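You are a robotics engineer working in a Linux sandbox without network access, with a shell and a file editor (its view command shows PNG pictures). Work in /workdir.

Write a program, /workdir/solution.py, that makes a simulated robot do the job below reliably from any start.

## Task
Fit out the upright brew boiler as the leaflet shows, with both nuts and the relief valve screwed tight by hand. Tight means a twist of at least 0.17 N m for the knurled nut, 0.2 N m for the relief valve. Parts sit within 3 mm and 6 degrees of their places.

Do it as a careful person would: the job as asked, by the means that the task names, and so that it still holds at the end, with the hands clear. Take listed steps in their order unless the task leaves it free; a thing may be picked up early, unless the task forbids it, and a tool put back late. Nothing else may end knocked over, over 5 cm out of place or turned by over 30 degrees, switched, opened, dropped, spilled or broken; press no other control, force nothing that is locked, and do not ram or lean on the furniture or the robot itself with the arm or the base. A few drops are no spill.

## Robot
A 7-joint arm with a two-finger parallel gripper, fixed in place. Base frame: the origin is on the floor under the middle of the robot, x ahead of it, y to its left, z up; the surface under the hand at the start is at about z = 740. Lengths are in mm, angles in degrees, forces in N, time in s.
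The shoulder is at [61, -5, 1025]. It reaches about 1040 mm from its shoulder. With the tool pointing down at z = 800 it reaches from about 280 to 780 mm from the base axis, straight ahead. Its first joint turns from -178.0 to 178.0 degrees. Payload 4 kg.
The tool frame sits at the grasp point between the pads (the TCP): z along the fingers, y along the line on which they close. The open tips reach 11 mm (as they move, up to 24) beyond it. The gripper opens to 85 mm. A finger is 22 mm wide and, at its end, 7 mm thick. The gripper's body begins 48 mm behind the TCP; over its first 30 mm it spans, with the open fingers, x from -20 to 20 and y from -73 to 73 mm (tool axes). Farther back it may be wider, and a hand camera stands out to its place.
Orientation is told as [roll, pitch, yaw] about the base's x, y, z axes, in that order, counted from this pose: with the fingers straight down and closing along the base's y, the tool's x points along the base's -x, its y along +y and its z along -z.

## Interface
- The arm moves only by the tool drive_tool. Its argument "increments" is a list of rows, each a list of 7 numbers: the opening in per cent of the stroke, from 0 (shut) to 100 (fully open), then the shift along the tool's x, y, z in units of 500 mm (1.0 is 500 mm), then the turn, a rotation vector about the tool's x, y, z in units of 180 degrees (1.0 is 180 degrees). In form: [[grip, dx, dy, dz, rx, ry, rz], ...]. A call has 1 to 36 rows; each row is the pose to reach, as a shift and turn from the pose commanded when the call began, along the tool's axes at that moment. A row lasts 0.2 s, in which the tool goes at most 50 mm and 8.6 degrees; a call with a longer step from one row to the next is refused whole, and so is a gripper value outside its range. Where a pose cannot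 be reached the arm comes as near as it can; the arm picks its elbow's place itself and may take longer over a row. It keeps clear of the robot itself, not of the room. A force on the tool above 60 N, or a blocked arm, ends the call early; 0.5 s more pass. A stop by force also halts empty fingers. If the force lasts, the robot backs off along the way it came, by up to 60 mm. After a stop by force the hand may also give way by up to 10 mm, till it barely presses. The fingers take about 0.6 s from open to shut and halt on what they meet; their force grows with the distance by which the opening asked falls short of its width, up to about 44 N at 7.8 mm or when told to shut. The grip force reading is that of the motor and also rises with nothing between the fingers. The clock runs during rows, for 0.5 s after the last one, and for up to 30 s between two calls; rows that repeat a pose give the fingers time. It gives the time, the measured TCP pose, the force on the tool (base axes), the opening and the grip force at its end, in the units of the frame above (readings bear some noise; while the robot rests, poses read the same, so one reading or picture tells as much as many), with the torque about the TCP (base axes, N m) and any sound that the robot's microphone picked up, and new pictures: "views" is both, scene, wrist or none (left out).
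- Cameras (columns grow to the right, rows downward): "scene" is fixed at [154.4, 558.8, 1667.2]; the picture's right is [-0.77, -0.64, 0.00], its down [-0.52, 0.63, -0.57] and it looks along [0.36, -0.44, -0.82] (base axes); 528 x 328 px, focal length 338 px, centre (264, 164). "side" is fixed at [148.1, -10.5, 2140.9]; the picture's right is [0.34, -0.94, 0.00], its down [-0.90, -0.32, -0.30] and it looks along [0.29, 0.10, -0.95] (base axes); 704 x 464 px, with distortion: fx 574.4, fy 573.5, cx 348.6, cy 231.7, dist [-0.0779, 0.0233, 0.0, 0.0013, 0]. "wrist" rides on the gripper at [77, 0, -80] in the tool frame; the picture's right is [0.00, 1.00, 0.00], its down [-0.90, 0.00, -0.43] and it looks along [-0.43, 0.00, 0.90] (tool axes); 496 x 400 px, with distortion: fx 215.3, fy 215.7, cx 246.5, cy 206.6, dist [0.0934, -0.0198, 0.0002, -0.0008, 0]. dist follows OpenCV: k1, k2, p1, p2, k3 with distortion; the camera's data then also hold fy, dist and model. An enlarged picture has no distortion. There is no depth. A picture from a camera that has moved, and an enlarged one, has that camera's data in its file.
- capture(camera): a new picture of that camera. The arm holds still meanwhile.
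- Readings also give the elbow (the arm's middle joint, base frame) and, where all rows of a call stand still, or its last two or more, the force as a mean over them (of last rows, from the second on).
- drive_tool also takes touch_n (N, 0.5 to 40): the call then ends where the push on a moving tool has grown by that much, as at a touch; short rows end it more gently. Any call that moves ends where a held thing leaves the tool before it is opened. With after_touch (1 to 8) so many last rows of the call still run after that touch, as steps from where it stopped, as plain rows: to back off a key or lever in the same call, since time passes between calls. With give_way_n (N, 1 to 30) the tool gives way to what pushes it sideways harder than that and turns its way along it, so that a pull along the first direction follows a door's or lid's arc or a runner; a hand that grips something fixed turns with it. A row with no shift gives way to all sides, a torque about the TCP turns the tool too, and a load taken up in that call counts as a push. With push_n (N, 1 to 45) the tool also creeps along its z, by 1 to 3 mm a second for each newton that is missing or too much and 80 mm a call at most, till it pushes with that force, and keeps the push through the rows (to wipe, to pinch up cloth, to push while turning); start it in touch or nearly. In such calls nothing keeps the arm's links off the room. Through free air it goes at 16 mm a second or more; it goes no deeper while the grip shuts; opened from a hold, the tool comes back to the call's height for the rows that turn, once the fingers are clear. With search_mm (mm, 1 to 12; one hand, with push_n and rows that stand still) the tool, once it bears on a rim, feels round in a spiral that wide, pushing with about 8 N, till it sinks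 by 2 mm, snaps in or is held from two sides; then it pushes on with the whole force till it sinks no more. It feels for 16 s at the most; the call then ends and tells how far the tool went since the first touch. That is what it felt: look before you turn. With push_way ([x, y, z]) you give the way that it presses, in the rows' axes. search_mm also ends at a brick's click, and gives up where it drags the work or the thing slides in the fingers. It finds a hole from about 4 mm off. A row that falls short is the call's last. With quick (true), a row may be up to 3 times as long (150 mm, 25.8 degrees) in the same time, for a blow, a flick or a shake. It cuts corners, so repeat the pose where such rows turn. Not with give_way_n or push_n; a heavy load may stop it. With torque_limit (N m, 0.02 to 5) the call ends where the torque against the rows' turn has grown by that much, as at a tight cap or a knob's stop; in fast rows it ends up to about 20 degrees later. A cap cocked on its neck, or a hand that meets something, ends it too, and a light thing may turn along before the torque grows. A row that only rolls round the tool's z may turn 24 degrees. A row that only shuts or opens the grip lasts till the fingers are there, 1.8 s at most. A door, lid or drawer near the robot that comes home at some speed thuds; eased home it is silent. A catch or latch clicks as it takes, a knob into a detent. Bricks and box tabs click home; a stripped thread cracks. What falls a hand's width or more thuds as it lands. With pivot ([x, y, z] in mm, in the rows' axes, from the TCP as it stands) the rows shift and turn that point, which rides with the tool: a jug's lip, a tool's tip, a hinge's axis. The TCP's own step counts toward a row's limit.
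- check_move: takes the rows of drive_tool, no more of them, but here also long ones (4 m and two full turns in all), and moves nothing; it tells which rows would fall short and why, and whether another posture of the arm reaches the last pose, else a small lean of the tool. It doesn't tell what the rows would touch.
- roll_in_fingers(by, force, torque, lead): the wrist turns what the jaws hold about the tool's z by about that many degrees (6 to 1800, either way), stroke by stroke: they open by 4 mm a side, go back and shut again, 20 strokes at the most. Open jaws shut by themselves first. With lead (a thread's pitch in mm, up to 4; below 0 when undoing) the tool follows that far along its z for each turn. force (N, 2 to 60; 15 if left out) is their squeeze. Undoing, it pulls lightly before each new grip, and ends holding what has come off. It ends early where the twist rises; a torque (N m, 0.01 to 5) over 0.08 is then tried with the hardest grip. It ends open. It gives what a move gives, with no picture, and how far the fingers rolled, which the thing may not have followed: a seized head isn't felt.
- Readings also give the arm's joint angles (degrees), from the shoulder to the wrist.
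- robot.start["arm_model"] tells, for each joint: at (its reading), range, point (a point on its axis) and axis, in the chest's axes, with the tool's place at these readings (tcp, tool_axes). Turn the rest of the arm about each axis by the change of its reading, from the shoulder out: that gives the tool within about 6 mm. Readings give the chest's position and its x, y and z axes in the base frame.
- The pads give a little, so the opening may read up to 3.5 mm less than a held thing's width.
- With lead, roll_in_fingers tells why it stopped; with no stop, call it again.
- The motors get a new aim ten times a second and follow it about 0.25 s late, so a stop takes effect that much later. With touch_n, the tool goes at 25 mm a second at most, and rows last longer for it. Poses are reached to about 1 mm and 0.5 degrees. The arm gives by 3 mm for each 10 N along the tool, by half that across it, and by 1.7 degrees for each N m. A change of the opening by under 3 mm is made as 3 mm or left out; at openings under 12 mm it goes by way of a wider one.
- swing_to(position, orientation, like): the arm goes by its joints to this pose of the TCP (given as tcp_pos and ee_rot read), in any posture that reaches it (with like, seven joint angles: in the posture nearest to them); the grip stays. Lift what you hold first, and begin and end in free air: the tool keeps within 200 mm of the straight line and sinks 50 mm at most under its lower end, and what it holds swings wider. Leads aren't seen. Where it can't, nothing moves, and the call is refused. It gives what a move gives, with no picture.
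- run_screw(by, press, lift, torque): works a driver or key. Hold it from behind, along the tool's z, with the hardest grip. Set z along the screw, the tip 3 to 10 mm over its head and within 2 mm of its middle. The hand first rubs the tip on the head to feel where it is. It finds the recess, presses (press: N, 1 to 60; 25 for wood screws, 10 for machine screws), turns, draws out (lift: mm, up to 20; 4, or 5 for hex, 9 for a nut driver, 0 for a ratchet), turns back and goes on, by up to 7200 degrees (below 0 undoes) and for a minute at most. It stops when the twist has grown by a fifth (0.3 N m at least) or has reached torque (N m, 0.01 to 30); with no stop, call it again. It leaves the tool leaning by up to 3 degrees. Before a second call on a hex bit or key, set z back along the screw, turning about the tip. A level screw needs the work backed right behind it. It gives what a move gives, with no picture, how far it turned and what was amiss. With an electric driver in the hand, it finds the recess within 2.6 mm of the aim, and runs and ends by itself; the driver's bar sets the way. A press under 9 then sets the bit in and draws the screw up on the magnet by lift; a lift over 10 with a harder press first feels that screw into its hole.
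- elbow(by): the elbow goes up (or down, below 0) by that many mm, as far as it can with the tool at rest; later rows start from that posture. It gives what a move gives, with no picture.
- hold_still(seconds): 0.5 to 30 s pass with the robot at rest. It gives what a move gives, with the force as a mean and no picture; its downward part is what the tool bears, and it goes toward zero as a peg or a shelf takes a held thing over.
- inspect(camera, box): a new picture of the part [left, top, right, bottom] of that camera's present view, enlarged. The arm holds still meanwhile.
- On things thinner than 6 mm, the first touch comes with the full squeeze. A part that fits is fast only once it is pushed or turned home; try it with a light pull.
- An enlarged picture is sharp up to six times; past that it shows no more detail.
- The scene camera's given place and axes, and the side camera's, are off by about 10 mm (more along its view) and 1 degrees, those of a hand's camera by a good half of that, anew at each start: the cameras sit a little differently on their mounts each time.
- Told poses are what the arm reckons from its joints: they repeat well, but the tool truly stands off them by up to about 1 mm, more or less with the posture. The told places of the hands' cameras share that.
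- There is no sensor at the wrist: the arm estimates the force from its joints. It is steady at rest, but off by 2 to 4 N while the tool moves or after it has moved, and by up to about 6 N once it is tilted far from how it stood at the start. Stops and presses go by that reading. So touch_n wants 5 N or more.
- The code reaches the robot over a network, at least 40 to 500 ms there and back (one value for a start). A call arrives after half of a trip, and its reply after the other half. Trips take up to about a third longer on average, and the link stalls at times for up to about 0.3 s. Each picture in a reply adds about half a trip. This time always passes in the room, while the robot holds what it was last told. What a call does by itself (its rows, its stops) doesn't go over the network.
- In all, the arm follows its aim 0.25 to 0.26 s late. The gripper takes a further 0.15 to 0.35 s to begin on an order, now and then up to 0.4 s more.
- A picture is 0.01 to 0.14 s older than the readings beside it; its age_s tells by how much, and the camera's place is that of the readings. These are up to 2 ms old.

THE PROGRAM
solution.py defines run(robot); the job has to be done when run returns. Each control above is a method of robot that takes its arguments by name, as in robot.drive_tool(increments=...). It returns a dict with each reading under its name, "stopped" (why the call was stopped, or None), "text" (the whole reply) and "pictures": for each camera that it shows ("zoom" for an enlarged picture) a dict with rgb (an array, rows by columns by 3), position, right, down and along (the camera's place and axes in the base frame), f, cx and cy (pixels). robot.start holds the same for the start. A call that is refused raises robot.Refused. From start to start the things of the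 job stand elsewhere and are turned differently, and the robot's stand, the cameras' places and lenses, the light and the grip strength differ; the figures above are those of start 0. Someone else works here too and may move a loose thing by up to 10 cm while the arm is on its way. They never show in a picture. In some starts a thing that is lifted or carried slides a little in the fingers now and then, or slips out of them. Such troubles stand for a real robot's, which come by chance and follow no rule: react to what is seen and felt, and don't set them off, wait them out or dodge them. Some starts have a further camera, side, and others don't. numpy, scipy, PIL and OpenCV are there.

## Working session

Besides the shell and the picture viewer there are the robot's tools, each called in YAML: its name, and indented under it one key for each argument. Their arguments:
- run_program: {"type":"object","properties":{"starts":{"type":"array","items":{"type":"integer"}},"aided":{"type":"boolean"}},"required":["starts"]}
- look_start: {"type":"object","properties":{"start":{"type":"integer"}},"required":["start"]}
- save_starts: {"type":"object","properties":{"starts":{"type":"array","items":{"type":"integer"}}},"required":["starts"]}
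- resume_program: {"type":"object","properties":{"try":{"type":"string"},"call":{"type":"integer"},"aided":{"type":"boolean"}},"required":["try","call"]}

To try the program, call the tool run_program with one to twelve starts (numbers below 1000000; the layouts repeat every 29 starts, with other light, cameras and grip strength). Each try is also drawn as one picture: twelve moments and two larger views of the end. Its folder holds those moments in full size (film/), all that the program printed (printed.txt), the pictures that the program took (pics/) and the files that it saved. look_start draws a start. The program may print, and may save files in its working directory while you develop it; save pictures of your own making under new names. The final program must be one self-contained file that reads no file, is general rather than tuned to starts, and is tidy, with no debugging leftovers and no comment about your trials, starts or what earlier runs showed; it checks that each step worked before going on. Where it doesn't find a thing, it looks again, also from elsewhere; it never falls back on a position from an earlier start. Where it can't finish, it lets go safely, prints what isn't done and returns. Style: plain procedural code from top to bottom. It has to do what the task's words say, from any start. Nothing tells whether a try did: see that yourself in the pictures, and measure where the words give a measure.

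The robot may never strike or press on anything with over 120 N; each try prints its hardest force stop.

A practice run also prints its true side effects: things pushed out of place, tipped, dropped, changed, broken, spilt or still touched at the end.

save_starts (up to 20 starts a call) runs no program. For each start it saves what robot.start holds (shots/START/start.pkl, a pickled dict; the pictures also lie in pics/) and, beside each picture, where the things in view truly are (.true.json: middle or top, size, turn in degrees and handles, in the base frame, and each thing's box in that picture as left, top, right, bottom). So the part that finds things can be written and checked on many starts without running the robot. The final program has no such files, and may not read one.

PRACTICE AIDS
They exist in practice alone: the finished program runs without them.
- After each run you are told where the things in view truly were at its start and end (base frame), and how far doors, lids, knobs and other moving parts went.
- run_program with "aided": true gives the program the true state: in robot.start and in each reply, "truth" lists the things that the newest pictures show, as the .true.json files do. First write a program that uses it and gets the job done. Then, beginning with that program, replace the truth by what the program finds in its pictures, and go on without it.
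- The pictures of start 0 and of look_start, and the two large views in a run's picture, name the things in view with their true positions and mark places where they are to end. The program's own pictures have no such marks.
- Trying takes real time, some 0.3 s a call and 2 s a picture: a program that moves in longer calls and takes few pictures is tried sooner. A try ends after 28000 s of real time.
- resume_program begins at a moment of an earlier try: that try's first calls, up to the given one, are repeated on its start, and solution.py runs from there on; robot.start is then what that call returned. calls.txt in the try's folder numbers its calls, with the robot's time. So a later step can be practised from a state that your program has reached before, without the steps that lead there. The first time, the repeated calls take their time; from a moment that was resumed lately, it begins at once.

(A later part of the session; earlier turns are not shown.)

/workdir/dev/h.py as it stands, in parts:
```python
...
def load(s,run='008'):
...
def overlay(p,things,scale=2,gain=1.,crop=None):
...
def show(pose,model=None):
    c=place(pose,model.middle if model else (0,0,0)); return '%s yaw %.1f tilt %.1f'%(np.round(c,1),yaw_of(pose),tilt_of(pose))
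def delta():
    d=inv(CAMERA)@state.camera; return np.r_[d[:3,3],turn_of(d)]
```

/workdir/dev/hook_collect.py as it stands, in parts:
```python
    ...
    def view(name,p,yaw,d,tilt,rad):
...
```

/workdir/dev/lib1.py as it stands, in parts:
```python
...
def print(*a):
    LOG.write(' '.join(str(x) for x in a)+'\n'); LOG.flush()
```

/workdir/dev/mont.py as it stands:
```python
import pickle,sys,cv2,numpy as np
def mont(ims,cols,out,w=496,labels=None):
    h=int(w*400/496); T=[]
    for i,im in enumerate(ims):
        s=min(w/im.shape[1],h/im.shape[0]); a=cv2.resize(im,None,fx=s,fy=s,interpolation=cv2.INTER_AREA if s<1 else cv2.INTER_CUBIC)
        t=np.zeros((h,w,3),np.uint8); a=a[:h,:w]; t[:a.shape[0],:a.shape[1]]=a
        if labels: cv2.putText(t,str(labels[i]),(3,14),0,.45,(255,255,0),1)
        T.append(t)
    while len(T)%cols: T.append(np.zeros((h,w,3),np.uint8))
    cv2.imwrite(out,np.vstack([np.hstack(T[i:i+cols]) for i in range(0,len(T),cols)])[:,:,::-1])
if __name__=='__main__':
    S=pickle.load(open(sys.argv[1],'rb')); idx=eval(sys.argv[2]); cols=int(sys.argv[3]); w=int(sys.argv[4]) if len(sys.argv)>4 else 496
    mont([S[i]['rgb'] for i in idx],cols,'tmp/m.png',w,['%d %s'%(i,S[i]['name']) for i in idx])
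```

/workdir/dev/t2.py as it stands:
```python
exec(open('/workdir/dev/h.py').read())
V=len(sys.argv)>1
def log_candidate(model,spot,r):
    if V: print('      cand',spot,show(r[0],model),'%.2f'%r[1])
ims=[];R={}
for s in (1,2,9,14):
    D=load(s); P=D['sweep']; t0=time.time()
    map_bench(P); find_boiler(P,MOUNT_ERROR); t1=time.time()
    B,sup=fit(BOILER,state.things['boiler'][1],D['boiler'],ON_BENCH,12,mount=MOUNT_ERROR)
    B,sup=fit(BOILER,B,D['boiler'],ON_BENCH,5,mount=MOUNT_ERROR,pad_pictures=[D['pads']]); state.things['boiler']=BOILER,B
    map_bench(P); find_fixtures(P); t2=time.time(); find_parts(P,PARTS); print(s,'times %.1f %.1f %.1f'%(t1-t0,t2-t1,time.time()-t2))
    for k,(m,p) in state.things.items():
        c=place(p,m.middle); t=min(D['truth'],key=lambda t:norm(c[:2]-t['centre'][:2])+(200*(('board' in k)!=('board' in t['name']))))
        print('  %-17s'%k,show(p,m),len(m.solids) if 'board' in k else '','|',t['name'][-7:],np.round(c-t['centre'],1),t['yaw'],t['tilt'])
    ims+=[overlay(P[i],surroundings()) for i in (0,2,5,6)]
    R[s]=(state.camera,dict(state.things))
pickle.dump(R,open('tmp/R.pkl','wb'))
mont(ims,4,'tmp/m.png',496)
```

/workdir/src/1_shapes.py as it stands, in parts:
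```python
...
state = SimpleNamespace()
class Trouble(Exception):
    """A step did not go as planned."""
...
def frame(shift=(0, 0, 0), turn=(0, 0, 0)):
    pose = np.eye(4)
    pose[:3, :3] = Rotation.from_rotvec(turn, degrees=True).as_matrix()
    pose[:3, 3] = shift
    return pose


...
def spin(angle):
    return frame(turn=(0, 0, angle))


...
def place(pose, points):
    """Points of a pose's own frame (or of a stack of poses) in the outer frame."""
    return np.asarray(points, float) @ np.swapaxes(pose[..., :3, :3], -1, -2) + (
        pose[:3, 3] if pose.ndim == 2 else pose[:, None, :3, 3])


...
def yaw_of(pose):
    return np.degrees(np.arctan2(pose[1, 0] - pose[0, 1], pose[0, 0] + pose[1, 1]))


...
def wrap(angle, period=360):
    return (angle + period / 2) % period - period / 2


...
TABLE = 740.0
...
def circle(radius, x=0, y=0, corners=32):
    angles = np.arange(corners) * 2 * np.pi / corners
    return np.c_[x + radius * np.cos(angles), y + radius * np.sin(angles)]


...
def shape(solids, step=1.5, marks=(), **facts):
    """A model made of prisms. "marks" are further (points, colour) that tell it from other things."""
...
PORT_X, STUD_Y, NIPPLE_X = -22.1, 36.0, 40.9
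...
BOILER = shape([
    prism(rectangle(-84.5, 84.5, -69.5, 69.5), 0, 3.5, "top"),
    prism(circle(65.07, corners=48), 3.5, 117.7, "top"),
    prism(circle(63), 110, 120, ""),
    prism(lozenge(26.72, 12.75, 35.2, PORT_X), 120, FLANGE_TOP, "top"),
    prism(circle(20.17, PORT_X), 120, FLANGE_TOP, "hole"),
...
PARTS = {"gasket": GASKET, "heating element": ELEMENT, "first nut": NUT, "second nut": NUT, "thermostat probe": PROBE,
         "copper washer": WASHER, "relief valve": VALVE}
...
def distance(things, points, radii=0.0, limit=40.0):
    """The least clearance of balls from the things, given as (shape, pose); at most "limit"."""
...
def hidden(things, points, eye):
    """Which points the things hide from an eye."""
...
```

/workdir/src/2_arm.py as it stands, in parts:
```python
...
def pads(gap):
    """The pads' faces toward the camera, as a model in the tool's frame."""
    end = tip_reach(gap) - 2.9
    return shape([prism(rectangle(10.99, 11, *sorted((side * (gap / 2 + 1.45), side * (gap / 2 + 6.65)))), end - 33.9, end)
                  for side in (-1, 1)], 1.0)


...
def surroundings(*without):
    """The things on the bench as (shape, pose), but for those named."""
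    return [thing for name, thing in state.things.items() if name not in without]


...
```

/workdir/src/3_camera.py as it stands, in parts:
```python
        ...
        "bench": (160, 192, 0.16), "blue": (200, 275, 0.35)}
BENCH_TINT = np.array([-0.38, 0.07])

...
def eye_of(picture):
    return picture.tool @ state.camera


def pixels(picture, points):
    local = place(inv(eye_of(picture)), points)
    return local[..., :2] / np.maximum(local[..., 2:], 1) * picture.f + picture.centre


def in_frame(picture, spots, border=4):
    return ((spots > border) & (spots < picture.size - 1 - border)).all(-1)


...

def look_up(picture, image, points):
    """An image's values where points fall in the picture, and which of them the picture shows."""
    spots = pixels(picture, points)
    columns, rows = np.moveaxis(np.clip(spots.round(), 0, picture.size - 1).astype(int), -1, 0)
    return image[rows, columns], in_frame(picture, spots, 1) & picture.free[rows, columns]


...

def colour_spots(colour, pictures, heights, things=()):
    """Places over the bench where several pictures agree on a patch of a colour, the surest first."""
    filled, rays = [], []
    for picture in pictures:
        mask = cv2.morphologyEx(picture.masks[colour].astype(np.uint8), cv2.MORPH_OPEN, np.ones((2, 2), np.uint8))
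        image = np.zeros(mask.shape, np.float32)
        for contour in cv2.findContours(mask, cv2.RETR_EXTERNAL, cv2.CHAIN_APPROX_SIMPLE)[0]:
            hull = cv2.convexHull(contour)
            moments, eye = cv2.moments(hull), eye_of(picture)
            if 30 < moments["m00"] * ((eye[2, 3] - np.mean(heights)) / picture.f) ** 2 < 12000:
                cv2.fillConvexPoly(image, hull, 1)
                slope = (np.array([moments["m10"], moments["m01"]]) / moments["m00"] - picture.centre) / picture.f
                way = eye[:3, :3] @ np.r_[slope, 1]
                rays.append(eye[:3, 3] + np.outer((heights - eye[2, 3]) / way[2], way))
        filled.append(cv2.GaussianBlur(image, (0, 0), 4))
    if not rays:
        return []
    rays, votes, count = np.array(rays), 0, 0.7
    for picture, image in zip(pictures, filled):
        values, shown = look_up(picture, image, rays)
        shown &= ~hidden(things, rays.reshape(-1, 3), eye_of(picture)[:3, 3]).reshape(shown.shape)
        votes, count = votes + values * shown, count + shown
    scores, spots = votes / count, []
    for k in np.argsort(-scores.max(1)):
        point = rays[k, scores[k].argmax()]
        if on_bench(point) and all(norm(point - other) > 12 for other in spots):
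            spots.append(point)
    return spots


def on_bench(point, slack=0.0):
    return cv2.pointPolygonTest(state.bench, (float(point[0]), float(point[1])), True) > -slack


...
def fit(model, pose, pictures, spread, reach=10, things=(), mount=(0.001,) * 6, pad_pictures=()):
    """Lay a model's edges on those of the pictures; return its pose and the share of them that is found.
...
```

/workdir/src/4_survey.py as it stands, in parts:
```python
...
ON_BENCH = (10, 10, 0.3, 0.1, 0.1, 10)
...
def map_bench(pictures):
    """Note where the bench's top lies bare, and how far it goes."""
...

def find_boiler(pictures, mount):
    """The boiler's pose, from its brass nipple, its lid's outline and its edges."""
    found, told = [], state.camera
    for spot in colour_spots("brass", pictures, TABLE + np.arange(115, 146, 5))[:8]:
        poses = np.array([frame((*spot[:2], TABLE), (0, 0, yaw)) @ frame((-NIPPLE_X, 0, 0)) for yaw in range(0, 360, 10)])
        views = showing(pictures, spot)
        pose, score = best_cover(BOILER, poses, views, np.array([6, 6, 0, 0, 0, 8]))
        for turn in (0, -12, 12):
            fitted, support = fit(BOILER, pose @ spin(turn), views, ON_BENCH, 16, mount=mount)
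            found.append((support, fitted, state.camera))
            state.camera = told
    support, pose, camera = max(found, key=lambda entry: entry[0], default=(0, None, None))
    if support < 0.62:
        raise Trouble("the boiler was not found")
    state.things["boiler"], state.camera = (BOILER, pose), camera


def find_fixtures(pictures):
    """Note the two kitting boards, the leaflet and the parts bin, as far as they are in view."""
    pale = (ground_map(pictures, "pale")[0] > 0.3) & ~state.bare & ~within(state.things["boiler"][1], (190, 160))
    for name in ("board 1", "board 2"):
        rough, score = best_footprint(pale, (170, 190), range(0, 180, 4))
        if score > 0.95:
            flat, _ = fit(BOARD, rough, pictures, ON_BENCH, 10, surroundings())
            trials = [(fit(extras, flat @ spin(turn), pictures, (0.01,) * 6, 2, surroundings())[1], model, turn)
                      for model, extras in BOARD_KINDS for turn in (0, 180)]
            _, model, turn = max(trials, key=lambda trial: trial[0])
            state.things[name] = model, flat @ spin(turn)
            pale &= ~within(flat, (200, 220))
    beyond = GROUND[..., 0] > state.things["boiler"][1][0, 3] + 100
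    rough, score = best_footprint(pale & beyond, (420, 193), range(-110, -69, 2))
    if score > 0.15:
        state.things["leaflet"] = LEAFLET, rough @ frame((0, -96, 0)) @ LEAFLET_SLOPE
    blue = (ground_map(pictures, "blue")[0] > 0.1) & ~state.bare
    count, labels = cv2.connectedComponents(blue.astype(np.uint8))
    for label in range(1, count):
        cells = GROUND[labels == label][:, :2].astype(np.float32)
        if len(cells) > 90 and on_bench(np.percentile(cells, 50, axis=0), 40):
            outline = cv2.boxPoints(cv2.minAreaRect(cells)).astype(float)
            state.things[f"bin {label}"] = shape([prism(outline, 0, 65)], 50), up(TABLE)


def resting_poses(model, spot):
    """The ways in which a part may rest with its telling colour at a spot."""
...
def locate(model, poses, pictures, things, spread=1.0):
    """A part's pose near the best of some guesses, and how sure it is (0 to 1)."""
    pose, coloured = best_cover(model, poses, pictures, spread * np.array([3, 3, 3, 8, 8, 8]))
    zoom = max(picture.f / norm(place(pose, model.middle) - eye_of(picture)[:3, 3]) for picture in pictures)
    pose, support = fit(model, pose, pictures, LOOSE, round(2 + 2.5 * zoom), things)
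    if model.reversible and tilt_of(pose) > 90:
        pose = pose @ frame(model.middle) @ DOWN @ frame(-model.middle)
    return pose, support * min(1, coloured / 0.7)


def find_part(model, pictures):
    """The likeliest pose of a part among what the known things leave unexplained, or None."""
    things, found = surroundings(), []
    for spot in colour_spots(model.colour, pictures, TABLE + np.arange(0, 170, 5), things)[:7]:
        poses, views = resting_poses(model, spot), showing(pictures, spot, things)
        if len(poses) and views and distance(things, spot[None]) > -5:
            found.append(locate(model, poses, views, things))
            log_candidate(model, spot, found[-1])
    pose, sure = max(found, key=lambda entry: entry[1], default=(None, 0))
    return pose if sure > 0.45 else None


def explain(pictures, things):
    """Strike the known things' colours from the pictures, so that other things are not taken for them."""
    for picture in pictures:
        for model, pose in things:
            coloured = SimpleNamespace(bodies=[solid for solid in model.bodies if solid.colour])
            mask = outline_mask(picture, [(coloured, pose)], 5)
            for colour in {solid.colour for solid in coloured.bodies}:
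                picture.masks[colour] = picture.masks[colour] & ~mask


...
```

View /workdir/tmp/m.png

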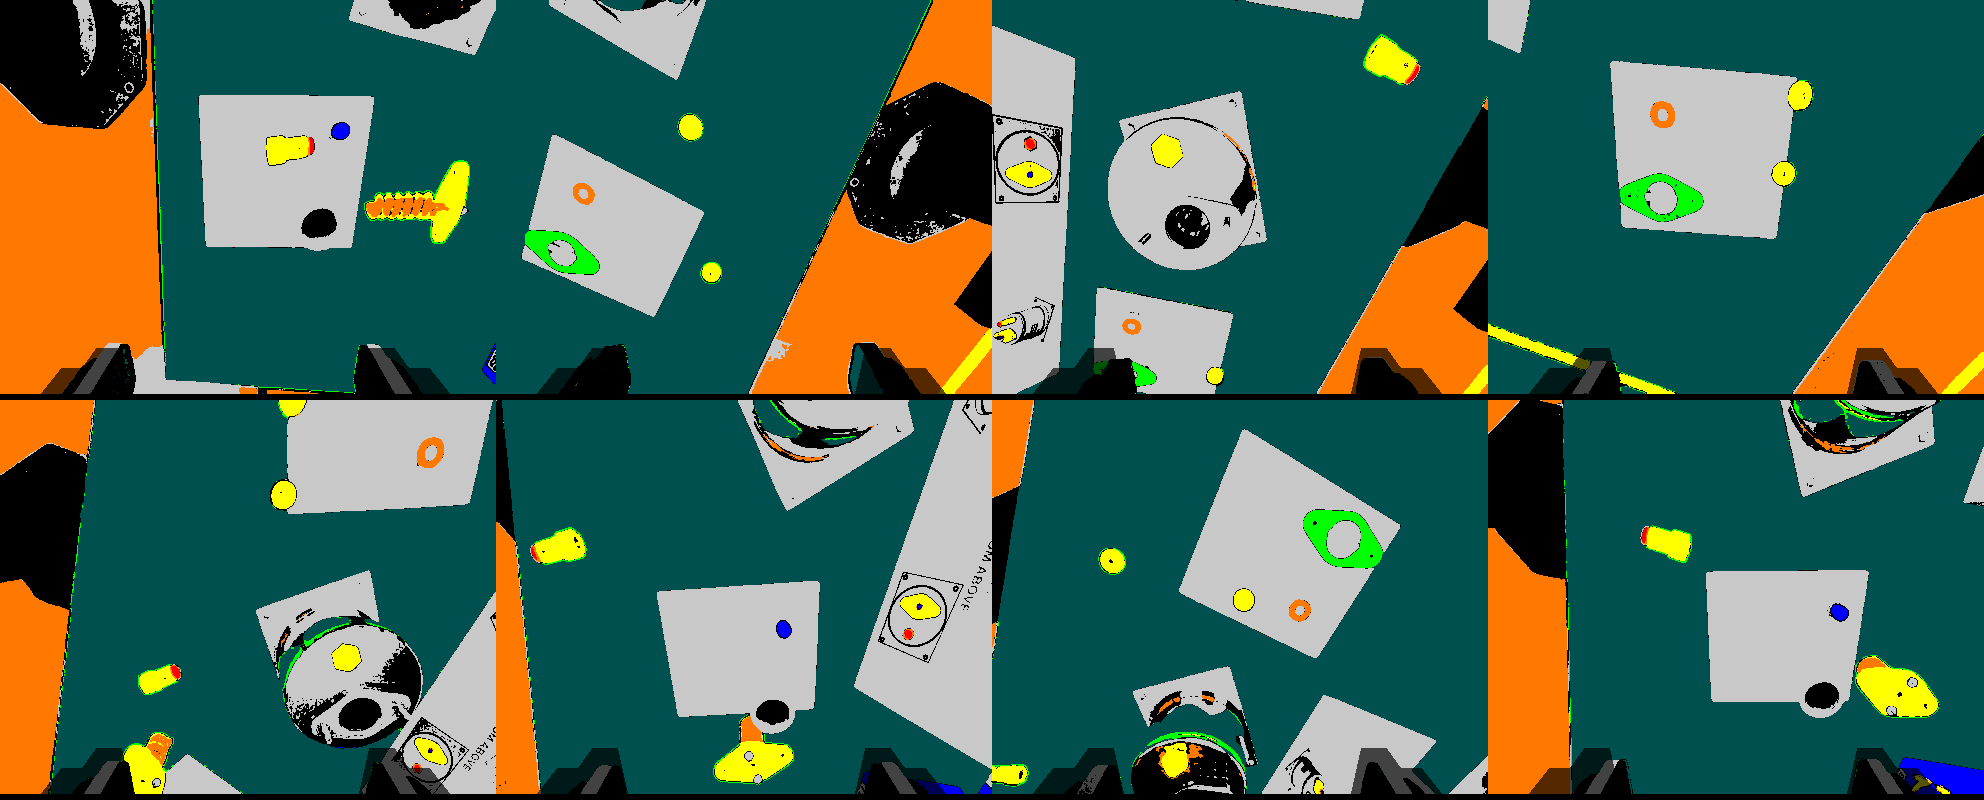

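```bash
cd /workdir; python3 - <<'E'
s=open('src/3_camera.py').read()
old=s[s.index('def look_up('):s.index('def colour_spots(')]
new='''def sample(picture, image, spots):
    """An image's values at spots of a picture, and at which of them the view is free."""
    columns, rows = np.moveaxis(np.clip(spots.round(), 0, picture.size - 1).astype(int), -1, 0)
    return image[rows, columns], in_frame(picture, spots, 1) & picture.free[rows, columns]


def look_up(picture, image, points):
    return sample(picture, image, pixels(picture, points))


def showing(pictures, point, things=()):
    """Those of the pictures in which a point is in view."""
    return [picture for picture in pictures if look_up(picture, picture.free, point[None])[1][0]
            and not hidden(things, point[None], eye_of(picture)[:3, 3])[0]]


def zoom_at(picture, point):
    """Pixels to a millimetre."""
    return picture.f / norm(point - eye_of(picture)[:3, 3])


# ---------------------------------------------------------------- rough poses from colours

def colour_layers(model, picture, softness):
    """How well each pixel suits each colour of a model (which may hide parts of itself), and last, any of them."""
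    own = np.any([picture.masks[colour] for colour in model.palette if colour not in BACKDROP], axis=0)
    layers = [np.maximum(picture.masks[colour], 0.6 * own * (colour not in BACKDROP)) for colour in model.palette]
    return cv2.GaussianBlur(np.dstack(layers + [own]).astype(np.float32), (0, 0), softness)


def cover(model, poses, pictures, layers):
    """For a stack of poses, how well a model fills patches of its colours in the pictures (0 to 1)."""
    points, ways = place(poses, model.skin), circle(1, corners=12)
    inside, outside, skin_count, rim_count = 0, 0, 0.1 * len(model.skin), 1.0
    for picture, layer in zip(pictures, layers):
        spots = pixels(picture, points)
        values, shown = sample(picture, layer, spots)
        inside += (values[:, np.arange(len(model.skin)), model.colours] * shown).sum(1)
        skin_count += shown.sum(1)
        rim = np.take_along_axis(spots, (spots @ ways.T).argmax(1)[..., None], 1)
        values, shown = sample(picture, layer, rim + ways * (1 + 2.5 * zoom_at(picture, points[0, 0])))
        outside += ((1 - values[..., -1]) * shown).sum(1)
        rim_count += shown.sum(1)
    return inside / skin_count * outside / rim_count


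def best_cover(model, poses, pictures, spread):
    """The pose that suits the colours best: one of those given, bettered by ever smaller random steps."""
    random, score = np.random.default_rng(0), 0
    for blur, scales in ((2.0, (1, 0.8, 0.6, 0.5)), (0.8, (0.4, 0.3, 0.25, 0.2, 0.15, 0.1))):
        layers = [colour_layers(model, picture, blur * zoom_at(picture, poses[0, :3, 3])) for picture in pictures]
        for scale in scales:
            scores = cover(model, poses, pictures, layers)
            best, score = poses[np.argsort(-scores)[:6]], scores.max()
            parents = best[random.integers(len(best), size=150)]
            steps = random.normal(size=(150, 6)) * spread * scale * (random.random((150, 6)) < 0.6)
            children = parents.copy()
            children[:, :3, :3] = Rotation.from_rotvec(steps[:, 3:], degrees=True).as_matrix() @ parents[:, :3, :3]
            children[:, :3, 3] += steps[:, :3] + (parents - children)[:, :3, :3] @ model.middle
            poses = np.r_[best, children]
    return poses[0], score


'''
s=s.replace(old,new).replace('BENCH_TINT = np','BACKDROP = ("bench", "steel")\nBENCH_TINT = np')
s=s.replace('''def colour_spots(colour, pictures, heights, things=()):''','''def colour_spots(colour, pictures, things=()):''')
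s=s.replace('''    filled, rays = [], []
''','''    filled, rays, heights = [], [], TABLE + np.arange(0, 180, 4)
''').replace('((eye[2, 3] - np.mean(heights)) / picture.f)','((eye[2, 3] - TABLE) / picture.f)')
s=s.replace('''        if on_bench(point) and all(''','''        if scores[k].max() > 0.1 and on_bench(point, -15) and all(''')
open('src/3_camera.py','w').write(s)
s=open('src/4_survey.py').read()
old=s[s.index('def find_boiler('):s.index('def find_fixtures(')]
new='''def find_boiler(pictures, mount):
    """Note the boiler's pose, found by its brass nipple, its outline and its edges."""
    rough = []
    for spot in [spot for spot in colour_spots("brass", pictures) if spot[2] > TABLE + 100][:14]:
        poses = np.array([frame((*spot[:2], TABLE), (0, 0, yaw)) @ frame((-NIPPLE_X, 0, 0)) for yaw in range(0, 360, 10)])
        rough.append(best_cover(BOILER, poses, pictures, np.array([6, 6, 0, 0, 0, 8])))
    found, told = [], state.camera
    for (pose, _), turn in product(sorted(rough, key=lambda entry: -entry[1])[:3], (0, -12, 12)):
        pose, _ = fit(BOILER, pose @ spin(turn), pictures, ON_BENCH, 16, mount=mount)
        pose, support = fit(BOILER, pose, pictures, ON_BENCH, 8, mount=mount)
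        found.append((support, pose, state.camera))
        state.camera = told
    support, pose, camera = max(found, key=lambda entry: entry[0], default=(0, None, None))
    if support < 0.62:
        raise Trouble("the boiler was not found")
    state.things["boiler"], state.camera = (BOILER, pose), camera


'''
s=s.replace(old,new)
s=s.replace('''    zoom = max(picture.f / norm(place(pose, model.middle) - eye_of(picture)[:3, 3]) for picture in pictures)
''','''    zoom = max(zoom_at(picture, pose[:3, 3]) for picture in pictures)
''')
s=s.replace('''    return pose, support * min(1, coloured / 0.7)''','''    return pose, coloured * (1 + support) / 2''')
old=s[s.index('def find_part('):s.index('def explain(')]
new='''def find_part(model, pictures):
    """The likeliest pose of a part among what the known things leave unexplained, or None."""
    things, found = surroundings(), []
    others = [thing for name, thing in state.things.items() if name.startswith(("leaflet", "bin"))]
    for spot in colour_spots(model.colour, pictures, things):
        column = np.linspace((*spot[:2], TABLE), (*spot[:2], TABLE + 270), 28)
        poses, views = resting_poses(model, spot), showing(pictures, spot, things)
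        if len(found) < 8 and len(poses) and len(views) > 1 and distance(others, column) > 12:
            found.append(locate(model, poses, views, things))
            log_candidate(model, spot, found[-1])
    pose, sure = max(found, key=lambda entry: entry[1], default=(None, 0))
    return pose if sure > 0.45 else None


'''
s=s.replace(old,new)
open('src/4_survey.py','w').write(s)
E
python3 dev/t2.py
```

```text
1 times 4.3 2.4 4.9
  boiler            [601.1 154.3 815.8] yaw -59.9 tilt 0.2  |  boiler [ 0.1  0.3 -0.2] -60.0 0
  board 1           [ 603.3 -113.4  790. ] yaw -79.2 tilt 0.0 5 | g board [-0.7 -0.4  0. ] -79.0 0
  board 2           [591.  400.3 747.9] yaw -84.1 tilt 0.0 4 | g board [-0.   0.3 -0.1] -84.0 0
  leaflet           [841.9 291.9 871.4] yaw -86.0 tilt 55.0  | leaflet [ 3.9  1.9 -1.6] -86.0 0
  bin 1             [ 846.8 -344.6  772.5] yaw 0.0 tilt 0.0  | s elbow [-14.2  -9.6  20.5] -160.0 0
  bin 3             [ 904.  -280.   772.5] yaw 0.0 tilt 0.0  | s elbow [43.   6.  20.5] 154.0 0
  heating element   [ 722.2 -125.7  793.1] yaw 76.5 tilt 1.7  | element [-0.8 -2.7  3.1] -103.0 0
  gasket            [610.  440.1 754.6] yaw 144.1 tilt 55.9  |  gasket [-19.   -9.9  -2.4] -84.0 0
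  thermostat probe  [639.  -56.6 785.8] yaw 54.4 tilt 3.8  | t probe [ 1.  -1.6 -1.2] -79.0 0
  relief valve      [447.  -24.1 752.3] yaw -155.8 tilt 90.9  | f valve [0.  0.9 0.3] -95.0 93
  first nut         [502.3 411.1 754.1] yaw 5.7 tilt 80.1  | led nut [2.3 0.1 0.1] -34.0 0
  copper washer     [636.  364.2 756.1] yaw -134.3 tilt 7.9  |  washer [ 0.  -0.8 -0.9] -84.0 0
2 times 3.0 2.4 5.3
  boiler            [565.9 124.7 816.3] yaw 129.9 tilt 0.1  |  boiler [-0.1 -0.3  0.3] 131.0 0
  board 1           [567.4 374.7 747.9] yaw -91.2 tilt 0.0 4 | g board [ 3.4 -3.3 -0.1] -90.0 0
  board 2           [ 553.  -154.8  790. ] yaw -76.0 tilt 0.0 5 | g board [-1.  -2.8 -0. ] -75.0 0
  leaflet           [805.9  43.9 871.4] yaw -88.0 tilt 55.0  | leaflet [ 6.9 -2.1 -1.6] -88.0 0
  bin 1             [ 850.  -382.   772.5] yaw 0.0 tilt 0.0  | s elbow [39.   3.  20.5] -160.0 0
  gasket            [609.  418.8 765.9] yaw 90.0 tilt 3.6  |  gasket [-0.  -4.2  8.9] -90.0 0
  relief valve      [335.  -63.8 755.2] yaw -130.1 tilt 89.1  | f valve [3.  4.2 3.2] -64.0 93
  first nut         [392.8 295.  751.1] yaw 147.2 tilt 64.6  | led nut [1.8 2.  5.1] -10.0 0
  second nut        [541.  319.3 759.7] yaw 179.5 tilt 74.0  | led nut [-0.  -0.7  5.7] -4.0 0
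  copper washer     [605.3 335.2 760.8] yaw -122.9 tilt 5.1  |  washer [ 0.3 -2.8  3.8] -90.0 0
9 times 3.5 2.4 5.3
  boiler            [708.2 -25.4 815.2] yaw -98.0 tilt 0.3  |  boiler [ 0.2 -0.4 -0.8] -98.0 0
  board 1           [691.6 260.9 748. ] yaw -98.7 tilt 0.0 4 | g board [ 1.6 -0.1  0. ] -99.0 0
  board 2           [ 581.3 -253.3  789.9] yaw -86.1 tilt 0.0 5 | g board [ 0.3 -0.3 -0.1] -86.0 0
  leaflet           [993.9  47.9 871.4] yaw -86.0 tilt 55.0  |  boiler [285.9  72.9  55.4] -98.0 0
  heating element   [ 736.6 -270.2  763.7] yaw 22.0 tilt 81.5  | element [ 1.6 -0.2  1.7] -115.0 83
  gasket            [741.2 298.7 756.2] yaw 81.4 tilt 1.4  |  gasket [ 1.2 -0.3 -0.8] -99.0 0
  thermostat probe  [ 624.1 -199.2  787.3] yaw 16.1 tilt 5.5  | t probe [2.1 0.8 0.3] -86.0 0
  relief valve      [ 583.  -220.2  759.2] yaw -15.6 tilt 91.4  | f valve [-0.  -0.2 -0.8] 102.0 93
  first nut         [625.  106.1 744.8] yaw 12.4 tilt 6.9  | led nut [ 0.   0.1 -1.2] 128.0 0
  second nut        [552.8 265.2 744.9] yaw 16.1 tilt 74.8  | led nut [ 0.8  0.2 -1.1] 28.0 0
  copper washer     [725.3 214.8 755.9] yaw 0.1 tilt 2.2  |  washer [ 0.3 -0.2 -1.1] -99.0 0
14 times 1.5 2.3 8.1
  boiler            [653.1  90.3 816.5] yaw 128.4 tilt 0.2  |  boiler [1.1 0.3 0.5] 128.0 0
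  board 1           [ 574.8 -236.1  789.9] yaw -114.2 tilt 0.0 5 | g board [ 1.8  0.9 -0.1] -114.0 0
  board 2           [601.2 335.8 748. ] yaw -68.2 tilt 0.0 4 | g board [ 1.2  1.8 -0. ] -68.0 0
  leaflet           [901.9 112.1 871.4] yaw -92.0 tilt 55.0  | leaflet [ 4.9  0.1 -1.6] -91.0 0
  bin 1             [ 868.1 -439.7  772.5] yaw 0.0 tilt 0.0  | t probe [ 234.1 -229.7  -14.5] -114.0 0
  gasket            [625.5 393.4 754.4] yaw 110.9 tilt 2.6  |  gasket [ 1.5  1.4 -2.6] -68.0 0
  thermostat probe  [ 639.6 -209.5  791.9] yaw 30.9 tilt 9.1  | t probe [5.6 0.5 4.9] -114.0 0
  relief valve      [459.2  -9.7 750. ] yaw 74.0 tilt 93.4  | f valve [ 0.2  0.3 -2. ] 132.0 93
  first nut         [509.1 306.6 752.3] yaw 3.0 tilt 88.3  | led nut [-1.9 -0.4 -1.7] 59.0 0
  second nut        [533.9 234.9 749.4] yaw 16.4 tilt 86.7  | led nut [ 1.9  1.9 -2.6] 38.0 37
  copper washer     [654.  313.3 756.8] yaw -147.4 tilt 6.1  |  washer [ 1.   1.3 -0.2] -68.0 0
```

```bash
cd /workdir; python3 - <<'E'
s=open('src/3_camera.py').read()
s=s.replace('''        rim = np.take_along_axis(spots, (spots @ ways.T).argmax(1)[..., None], 1)
        values, shown = sample(picture, layer, rim + ways * (1 + 2.5 * zoom_at(picture, points[0, 0])))
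''','''        middles = spots.mean(1, keepdims=True)
        extents = ((spots - middles) @ ways.T).max(1) + 1.5 + 2.5 * zoom_at(picture, points[0, 0])
        values, shown = sample(picture, layer, middles + extents[..., None] * ways)
''').replace('circle(1, corners=12)','circle(1, corners=16)').replace('0.6 * own','0.8 * own')
open('src/3_camera.py','w').write(s)
E
cat > dev/t4.py <<'E'
exec(open('/workdir/dev/h.py').read())
ims=[]
for s in (1,2,9,14):
    D=load(s); P=D['sweep']; map_bench(P); find_boiler(P,MOUNT_ERROR); B0=state.things['boiler'][1]; C0=state.camera
    print(s,show(B0),delta()); rng=np.random.default_rng(1)
    for k in range(3):
        state.camera=C0@frame(rng.normal(size=3)*k*.7,rng.normal(size=3)*k*.15)
        B,sup=fit(BOILER,B0,D['boiler']+P,ON_BENCH,12,mount=MOUNT_ERROR); print('   A',show(B),'%.2f'%sup,delta())
        if k==0: ims.append(overlay(D['pads'],[(pads(D['pads'].gap),D['pads'].tool)],3,1.8,25))
        B,sup=fit(BOILER,B,D['boiler']+P,ON_BENCH,6,mount=MOUNT_ERROR,pad_pictures=[D['pads']]); print('   B',show(B),'%.2f'%sup,delta())
        if k==0: ims.append(overlay(D['pads'],[(pads(D['pads'].gap),D['pads'].tool)],3,1.8,25))
    for p in D['boiler']:
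        b,sup=fit(BOILER,B,[p],(3,3,.001,.001,.001,3),5); print('      ',np.round(b[:2,3]-B[:2,3],2),'%.2f'%wrap(yaw_of(b)-yaw_of(B)),'%.2f'%sup,end='')
    print()
h=min(i.shape[0] for i in ims); w=min(i.shape[1] for i in ims)
cv2.imwrite('tmp/m.png',np.vstack([np.hstack([i[:h,:w] for i in ims[k:k+2]]) for k in (0,2,4,6)])[...,::-1])
E
python3 dev/t4.py
```

```text
1 [601.2 154.4 740. ] yaw -59.2 tilt 0.1 [ -2.77   0.77 -10.7    1.23  -0.37   0.11]
   A [600.9 154.4 740.1] yaw -59.2 tilt 0.1 0.86 [ -2.44   0.45 -10.25   1.2   -0.39   0.11]
   B [600.8 154.5 740.2] yaw -59.3 tilt 0.2 0.86 [ -2.12   0.16 -10.18   1.14  -0.46   0.16]
   A [600.9 154.4 740.1] yaw -59.2 tilt 0.1 0.86 [ -2.46   0.48 -10.26   1.21  -0.38   0.1 ]
   B [600.8 154.5 740.1] yaw -59.3 tilt 0.2 0.86 [ -2.13   0.18 -10.2    1.14  -0.46   0.15]
   A [601.  154.4 740.1] yaw -59.2 tilt 0.1 0.86 [ -2.48   0.49 -10.29   1.21  -0.38   0.1 ]
   B [601.1 154.4 740.2] yaw -59.3 tilt 0.1 0.87 [ -2.19   0.42 -10.53   1.18  -0.45   0.08]
       [-0.04 -0.11] -0.01 0.93       [ 0.   -0.02] -0.06 0.88       [-0.06  0.17] 0.18 0.89       [ 0.05 -0.01] 0.40 0.80       [ 0.03 -0.1 ] -0.13 0.84
2 [565.7 124.3 740. ] yaw 131.2 tilt 0.1 [-1.22 -1.92 -0.16 -0.31 -0.11  0.39]
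   A [565.9 124.6 740.2] yaw 130.8 tilt 0.0 0.82 [-0.66 -3.44 -0.15 -0.58 -0.2   0.31]
   B [566.1 124.5 739.6] yaw 130.9 tilt 0.2 0.81 [-1.64 -3.14  0.69 -0.45  0.04  0.41]
   A [565.9 124.6 740.2] yaw 130.7 tilt 0.0 0.82 [-0.66 -3.44 -0.15 -0.58 -0.2   0.31]
   B [566.1 124.5 739.6] yaw 130.9 tilt 0.2 0.81 [-1.64 -3.14  0.69 -0.45  0.04  0.41]
   A [565.9 124.6 740.2] yaw 130.7 tilt 0.0 0.82 [-0.67 -3.43 -0.15 -0.58 -0.2   0.31]
   B [566.1 124.5 739.6] yaw 130.9 tilt 0.2 0.81 [-1.64 -3.15  0.69 -0.45  0.03  0.41]
       [-0.05  0.08] 0.01 0.85       [0.15 0.01] -0.10 0.82       [-0.07  0.06] 0.08 0.86       [0.01 0.24] -0.49 0.73       [ 0.57 -0.46] -0.09 0.85
9 [709.  -25.5 740. ] yaw -98.0 tilt 0.2 [  1.84   2.4  -10.92  -0.07  -0.56   0.15]
   A [708.4 -25.3 739.8] yaw -97.9 tilt 0.2 0.83 [  1.42   2.77 -10.33  -0.02  -0.43   0.14]
   B [708.7 -25.2 739.4] yaw -97.9 tilt 0.3 0.84 [ 2.03  2.93 -9.62  0.07 -0.57  0.09]
   A [708.4 -25.3 739.8] yaw -97.9 tilt 0.2 0.83 [  1.42   2.77 -10.33  -0.02  -0.43   0.14]
   B [708.7 -25.2 739.4] yaw -97.9 tilt 0.3 0.84 [ 2.03  2.93 -9.62  0.07 -0.57  0.09]
   A [708.4 -25.3 739.8] yaw -97.9 tilt 0.2 0.83 [  1.42   2.78 -10.33  -0.02  -0.43   0.14]
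   B [708.7 -25.2 739.4] yaw -97.9 tilt 0.3 0.84 [ 2.03  2.93 -9.62  0.07 -0.57  0.09]
       [-0.12  0.  ] -0.01 0.90       [-0.03 -0.02] -0.03 0.77       [0.05 0.05] -0.04 0.88       [0.08 0.05] 0.03 0.79       [ 0.08 -0.14] 0.18 0.84
14 [653.8  90.4 740. ] yaw 128.4 tilt 0.3 [-0.98 -2.88 -1.96  0.14 -0.47 -0.1 ]
   A [653.7  90.2 740.5] yaw 128.5 tilt 0.3 0.83 [-0.23 -2.64 -2.09  0.17 -0.56 -0.17]
   B [653.6  90.1 740.8] yaw 128.6 tilt 0.4 0.85 [-0.58 -1.46 -2.1   0.37 -0.51 -0.15]
   A [653.7  90.2 740.5] yaw 128.5 tilt 0.3 0.83 [-0.24 -2.65 -2.09  0.17 -0.56 -0.17]
   B [653.5  90.1 740.8] yaw 128.6 tilt 0.4 0.85 [-0.58 -1.46 -2.09  0.37 -0.51 -0.15]
   A [653.7  90.2 740.5] yaw 128.5 tilt 0.3 0.83 [-0.24 -2.64 -2.09  0.17 -0.56 -0.17]
   B [653.6  90.1 740.8] yaw 128.6 tilt 0.4 0.85 [-0.58 -1.46 -2.09  0.37 -0.51 -0.15]
       [-0.09 -0.07] -0.21 0.92       [0.44 0.11] -0.15 0.84       [-0.12  0.04] -0.00 0.90       [-0.03  0.28] 0.12 0.80       [ 0.52 -0.59] -0.04 0.80
```

View /workdir/tmp/m.png

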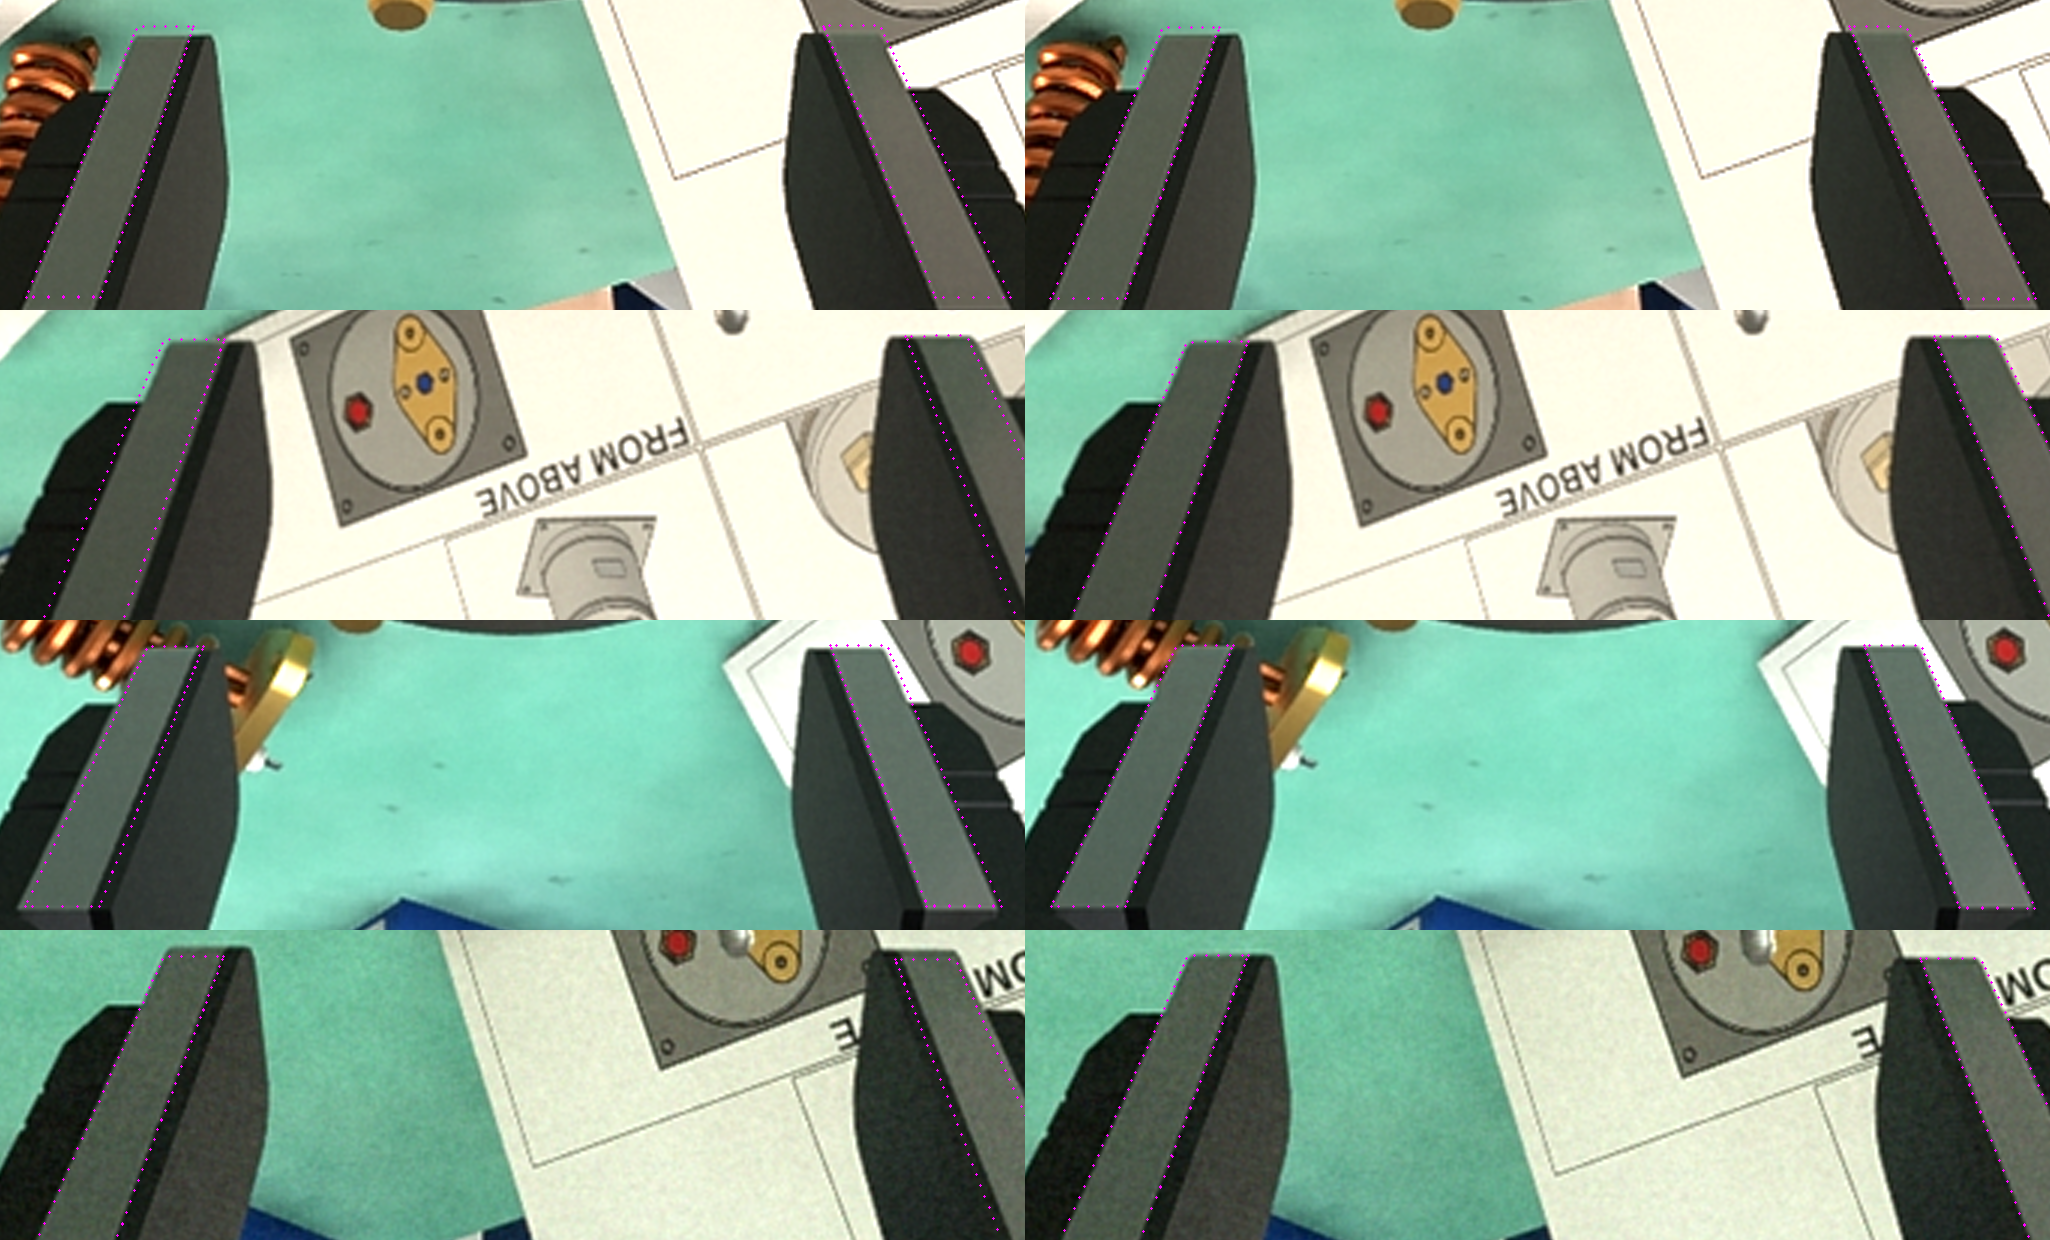

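```bash
cd /workdir; python3 - <<'E'
s=open('src/2_arm.py').read()
s=s.replace("for side in (-1, 1)], 1.0)","for side in (-1, 1)], 0.3)")
open('src/2_arm.py','w').write(s)
s=open('dev/t2.py').read()
s=s.replace("D['boiler'],ON","D['boiler']+P,ON").replace("ON_BENCH,5,","ON_BENCH,8,").replace("print(s,'times","print(s,delta(),'times")
s=s.replace("        print('  %-17s'%k","        if k in PARTS: print('  %-17s'%k").replace("    ims+=","""        if k in PARTS:
            key=min([q for q in D if q.startswith(t['name'])],key=lambda q:abs(pixels(D[q][0],c[None])-D[q][0].centre).max()); views=D[key]
            p2,sure=locate(m,p[None],views,surroundings(k),.6); state.things[k]=m,p2
            print('       close      ',show(p2,m),'%.2f'%sure,np.round(place(p2,m.middle)-t['centre'],1)); R.setdefault('views',[]).append((k,s,p2,views,state.camera,surroundings(k)))
            ims.append(overlay(views[1],[(m,p2)],2,1.2,25))
    0 and """).replace("mont(ims,4,'tmp/m.png',496)","mont(ims,7,'tmp/m.png',285)").replace("pickle.dump(R","pickle.dump(R")
open('dev/t2.py','w').write(s)
E
python3 dev/t2.py
```

```text
1 [-2.06 -0.38 -9.25  1.1  -0.47  0.19] times 4.3 3.0 5.2
  heating element   [ 722.5 -122.5  792. ] yaw 77.2 tilt 0.7  | element [-0.5  0.5  2. ] -103.0 0
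       close       [ 722.3 -122.4  793.2] yaw 76.6 tilt 1.5 0.69 [-0.7  0.6  3.2]
  gasket            [624.3 443.5 778.9] yaw -89.3 tilt 30.0  |  gasket [-4.7 -6.5 21.9] -84.0 0
       close       [622.8 450.6 771.5] yaw -75.1 tilt 39.3 0.37 [-6.2  0.6 14.5]
  thermostat probe  [640.5 -53.9 784.6] yaw 4.7 tilt 4.2  | t probe [ 2.5  1.1 -2.4] -79.0 0
       close       [638.2 -54.2 786.1] yaw -16.5 tilt 0.3 0.73 [ 0.2  0.8 -0.9]
  relief valve      [446.9 -25.2 750.8] yaw -155.6 tilt 91.5  | f valve [-0.1 -0.2 -1.2] -95.0 93
       close       [447.5 -25.3 750.3] yaw -160.3 tilt 85.4 0.62 [ 0.5 -0.3 -1.7]
  first nut         [499.5 410.5 753.1] yaw -146.9 tilt 57.3  | led nut [-0.5 -0.5 -0.9] -34.0 0
       close       [499.3 411.7 753.9] yaw -153.1 tilt 50.3 0.57 [-0.7  0.7 -0.1]
  copper washer     [636.6 365.2 755.3] yaw 8.3 tilt 5.3  |  washer [ 0.6  0.2 -1.7] -84.0 0
       close       [636.  365.1 756.5] yaw 17.5 tilt 1.2 0.78 [-0.   0.1 -0.5]
2 [-1.67 -3.12  0.78 -0.44  0.04  0.38] times 3.1 2.9 5.9
  heating element   [ 586.1 -253.4  793. ] yaw 119.2 tilt 1.3  | element [-0.9 -1.4  3. ] 119.0 0
       close       [ 586.8 -252.6  793.5] yaw 119.3 tilt 0.1 0.66 [-0.2 -0.6  3.5]
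  gasket            [608.7 421.6 757. ] yaw 89.7 tilt 1.8  |  gasket [-0.3 -1.4  0. ] -90.0 0
       close       [609.1 422.4 757.1] yaw 89.7 tilt 0.4 0.80 [ 0.1 -0.6  0.1]
  thermostat probe  [585.9 -91.1 785.4] yaw 64.0 tilt 3.5  | t probe [ 1.9  0.9 -1.6] -75.0 0
       close       [584.1 -92.3 785.5] yaw 45.2 tilt 0.2 0.71 [ 0.1 -0.3 -1.5]
  relief valve      [335.9 -66.7 751. ] yaw 174.7 tilt 94.7  | f valve [ 3.9  1.3 -1. ] -64.0 93
       close       [332.2 -68.7 751.4] yaw 175.6 tilt 92.8 0.65 [ 0.2 -0.7 -0.6]
  first nut         [391.1 292.4 744.9] yaw 1.0 tilt 2.6  | led nut [ 0.1 -0.6 -1.1] -10.0 0
       close       [391.2 292.3 745.2] yaw 8.2 tilt 2.5 0.69 [ 0.2 -0.7 -0.8]
  second nut        [541.6 319.4 753. ] yaw 16.5 tilt 53.0  | led nut [ 0.6 -0.6 -1. ] -4.0 0
       close       [541.1 319.6 754. ] yaw 13.2 tilt 2.8 0.64 [ 0.1 -0.4  0. ]
  copper washer     [605.3 337.  756.6] yaw -1.2 tilt 7.0  |  washer [ 0.3 -1.  -0.4] -90.0 0
       close       [605.6 337.  756.3] yaw -0.2 tilt 1.0 0.77 [ 0.6 -1.  -0.7]
9 [ 2.05  2.96 -9.53  0.09 -0.57  0.1 ] times 3.7 2.9 6.0
  heating element   [ 738.5 -269.8  760.6] yaw 21.5 tilt 81.9  | element [ 3.5  0.2 -1.4] -115.0 83
       close       [ 742.3 -269.2  758.3] yaw 19.6 tilt 75.1 0.48 [ 7.3  0.8 -3.7]
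  gasket            [741.2 299.3 756. ] yaw 81.3 tilt 1.2  |  gasket [ 1.2  0.3 -1. ] -99.0 0
       close       [740.3 299.  757.5] yaw 81.2 tilt 0.8 0.83 [0.3 0.  0.5]
  thermostat probe  [ 624.4 -199.1  786.4] yaw 13.5 tilt 5.4  | t probe [ 2.4  0.9 -0.6] -86.0 0
       close       [ 622.4 -200.5  785.6] yaw 30.9 tilt 0.4 0.58 [ 0.4 -0.5 -1.4]
  relief valve      [ 583.2 -220.3  759. ] yaw 42.2 tilt 92.4  | f valve [ 0.2 -0.3 -1. ] 102.0 93
       close       [ 582.4 -218.6  762.8] yaw 48.4 tilt 80.3 0.44 [-0.6  1.4  2.8]
  first nut         [625.1 106.3 744.1] yaw 3.8 tilt 5.6  | led nut [ 0.1  0.3 -1.9] 128.0 0
       close       [625.2 106.1 745.4] yaw 1.7 tilt 2.1 0.70 [ 0.2  0.1 -0.6]
  second nut        [552.3 265.6 744.6] yaw 155.5 tilt 53.2  | led nut [ 0.3  0.6 -1.4] 28.0 0
       close       [552.1 266.  746.3] yaw 145.7 tilt 51.3 0.57 [0.1 1.  0.3]
  copper washer     [725.  215.6 755.7] yaw -179.8 tilt 1.9  |  washer [ 0.   0.6 -1.3] -99.0 0
       close       [724.8 215.5 756.6] yaw -167.2 tilt 1.2 0.78 [-0.2  0.5 -0.4]
14 [-0.58 -1.43 -2.05  0.37 -0.51 -0.15] times 1.5 2.7 6.8
  heating element   [ 479.9 -108.9  792.9] yaw 25.5 tilt 0.6  | element [0.9 0.1 2.9] -155.0 0
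       close       [ 480.6 -108.6  794.1] yaw 25.5 tilt 0.3 0.67 [1.6 0.4 4.1]
  gasket            [625.2 392.9 756.1] yaw 111.6 tilt 2.5  |  gasket [ 1.2  0.9 -0.9] -68.0 0
       close       [624.8 392.  757.5] yaw 112.0 tilt 2.2 0.74 [0.8 0.  0.5]
  thermostat probe  [ 640.2 -209.5  786.8] yaw 31.1 tilt 8.3  | t probe [ 6.2  0.5 -0.2] -114.0 0
       close       [ 635.9 -210.   787.1] yaw 31.0 tilt 0.7 0.65 [ 1.9 -0.   0.1]
  relief valve      [459.3  -9.5 750.1] yaw 73.4 tilt 93.9  | f valve [ 0.3  0.5 -1.9] 132.0 93
       close       [460.   -9.5 752.3] yaw 72.1 tilt 93.7 0.69 [1.  0.5 0.3]
  first nut         [533.8 234.4 751.9] yaw -160.9 tilt 43.4  | led nut [ 1.8  1.4 -0.1] 38.0 37
       close       [533.9 234.5 752.9] yaw -163.5 tilt 38.8 0.70 [1.9 1.5 0.9]
  second nut        [512.4 308.1 752.3] yaw 18.7 tilt 55.9  | led nut [ 1.4  1.1 -1.7] 59.0 0
       close       [512.2 307.9 754.7] yaw 27.3 tilt 4.4 0.58 [1.2 0.9 0.7]
  copper washer     [654.3 312.9 757.6] yaw -138.7 tilt 5.4  |  washer [1.3 0.9 0.6] -68.0 0
       close       [653.6 312.3 758. ] yaw -137.1 tilt 0.6 0.78 [0.6 0.3 1. ]
```

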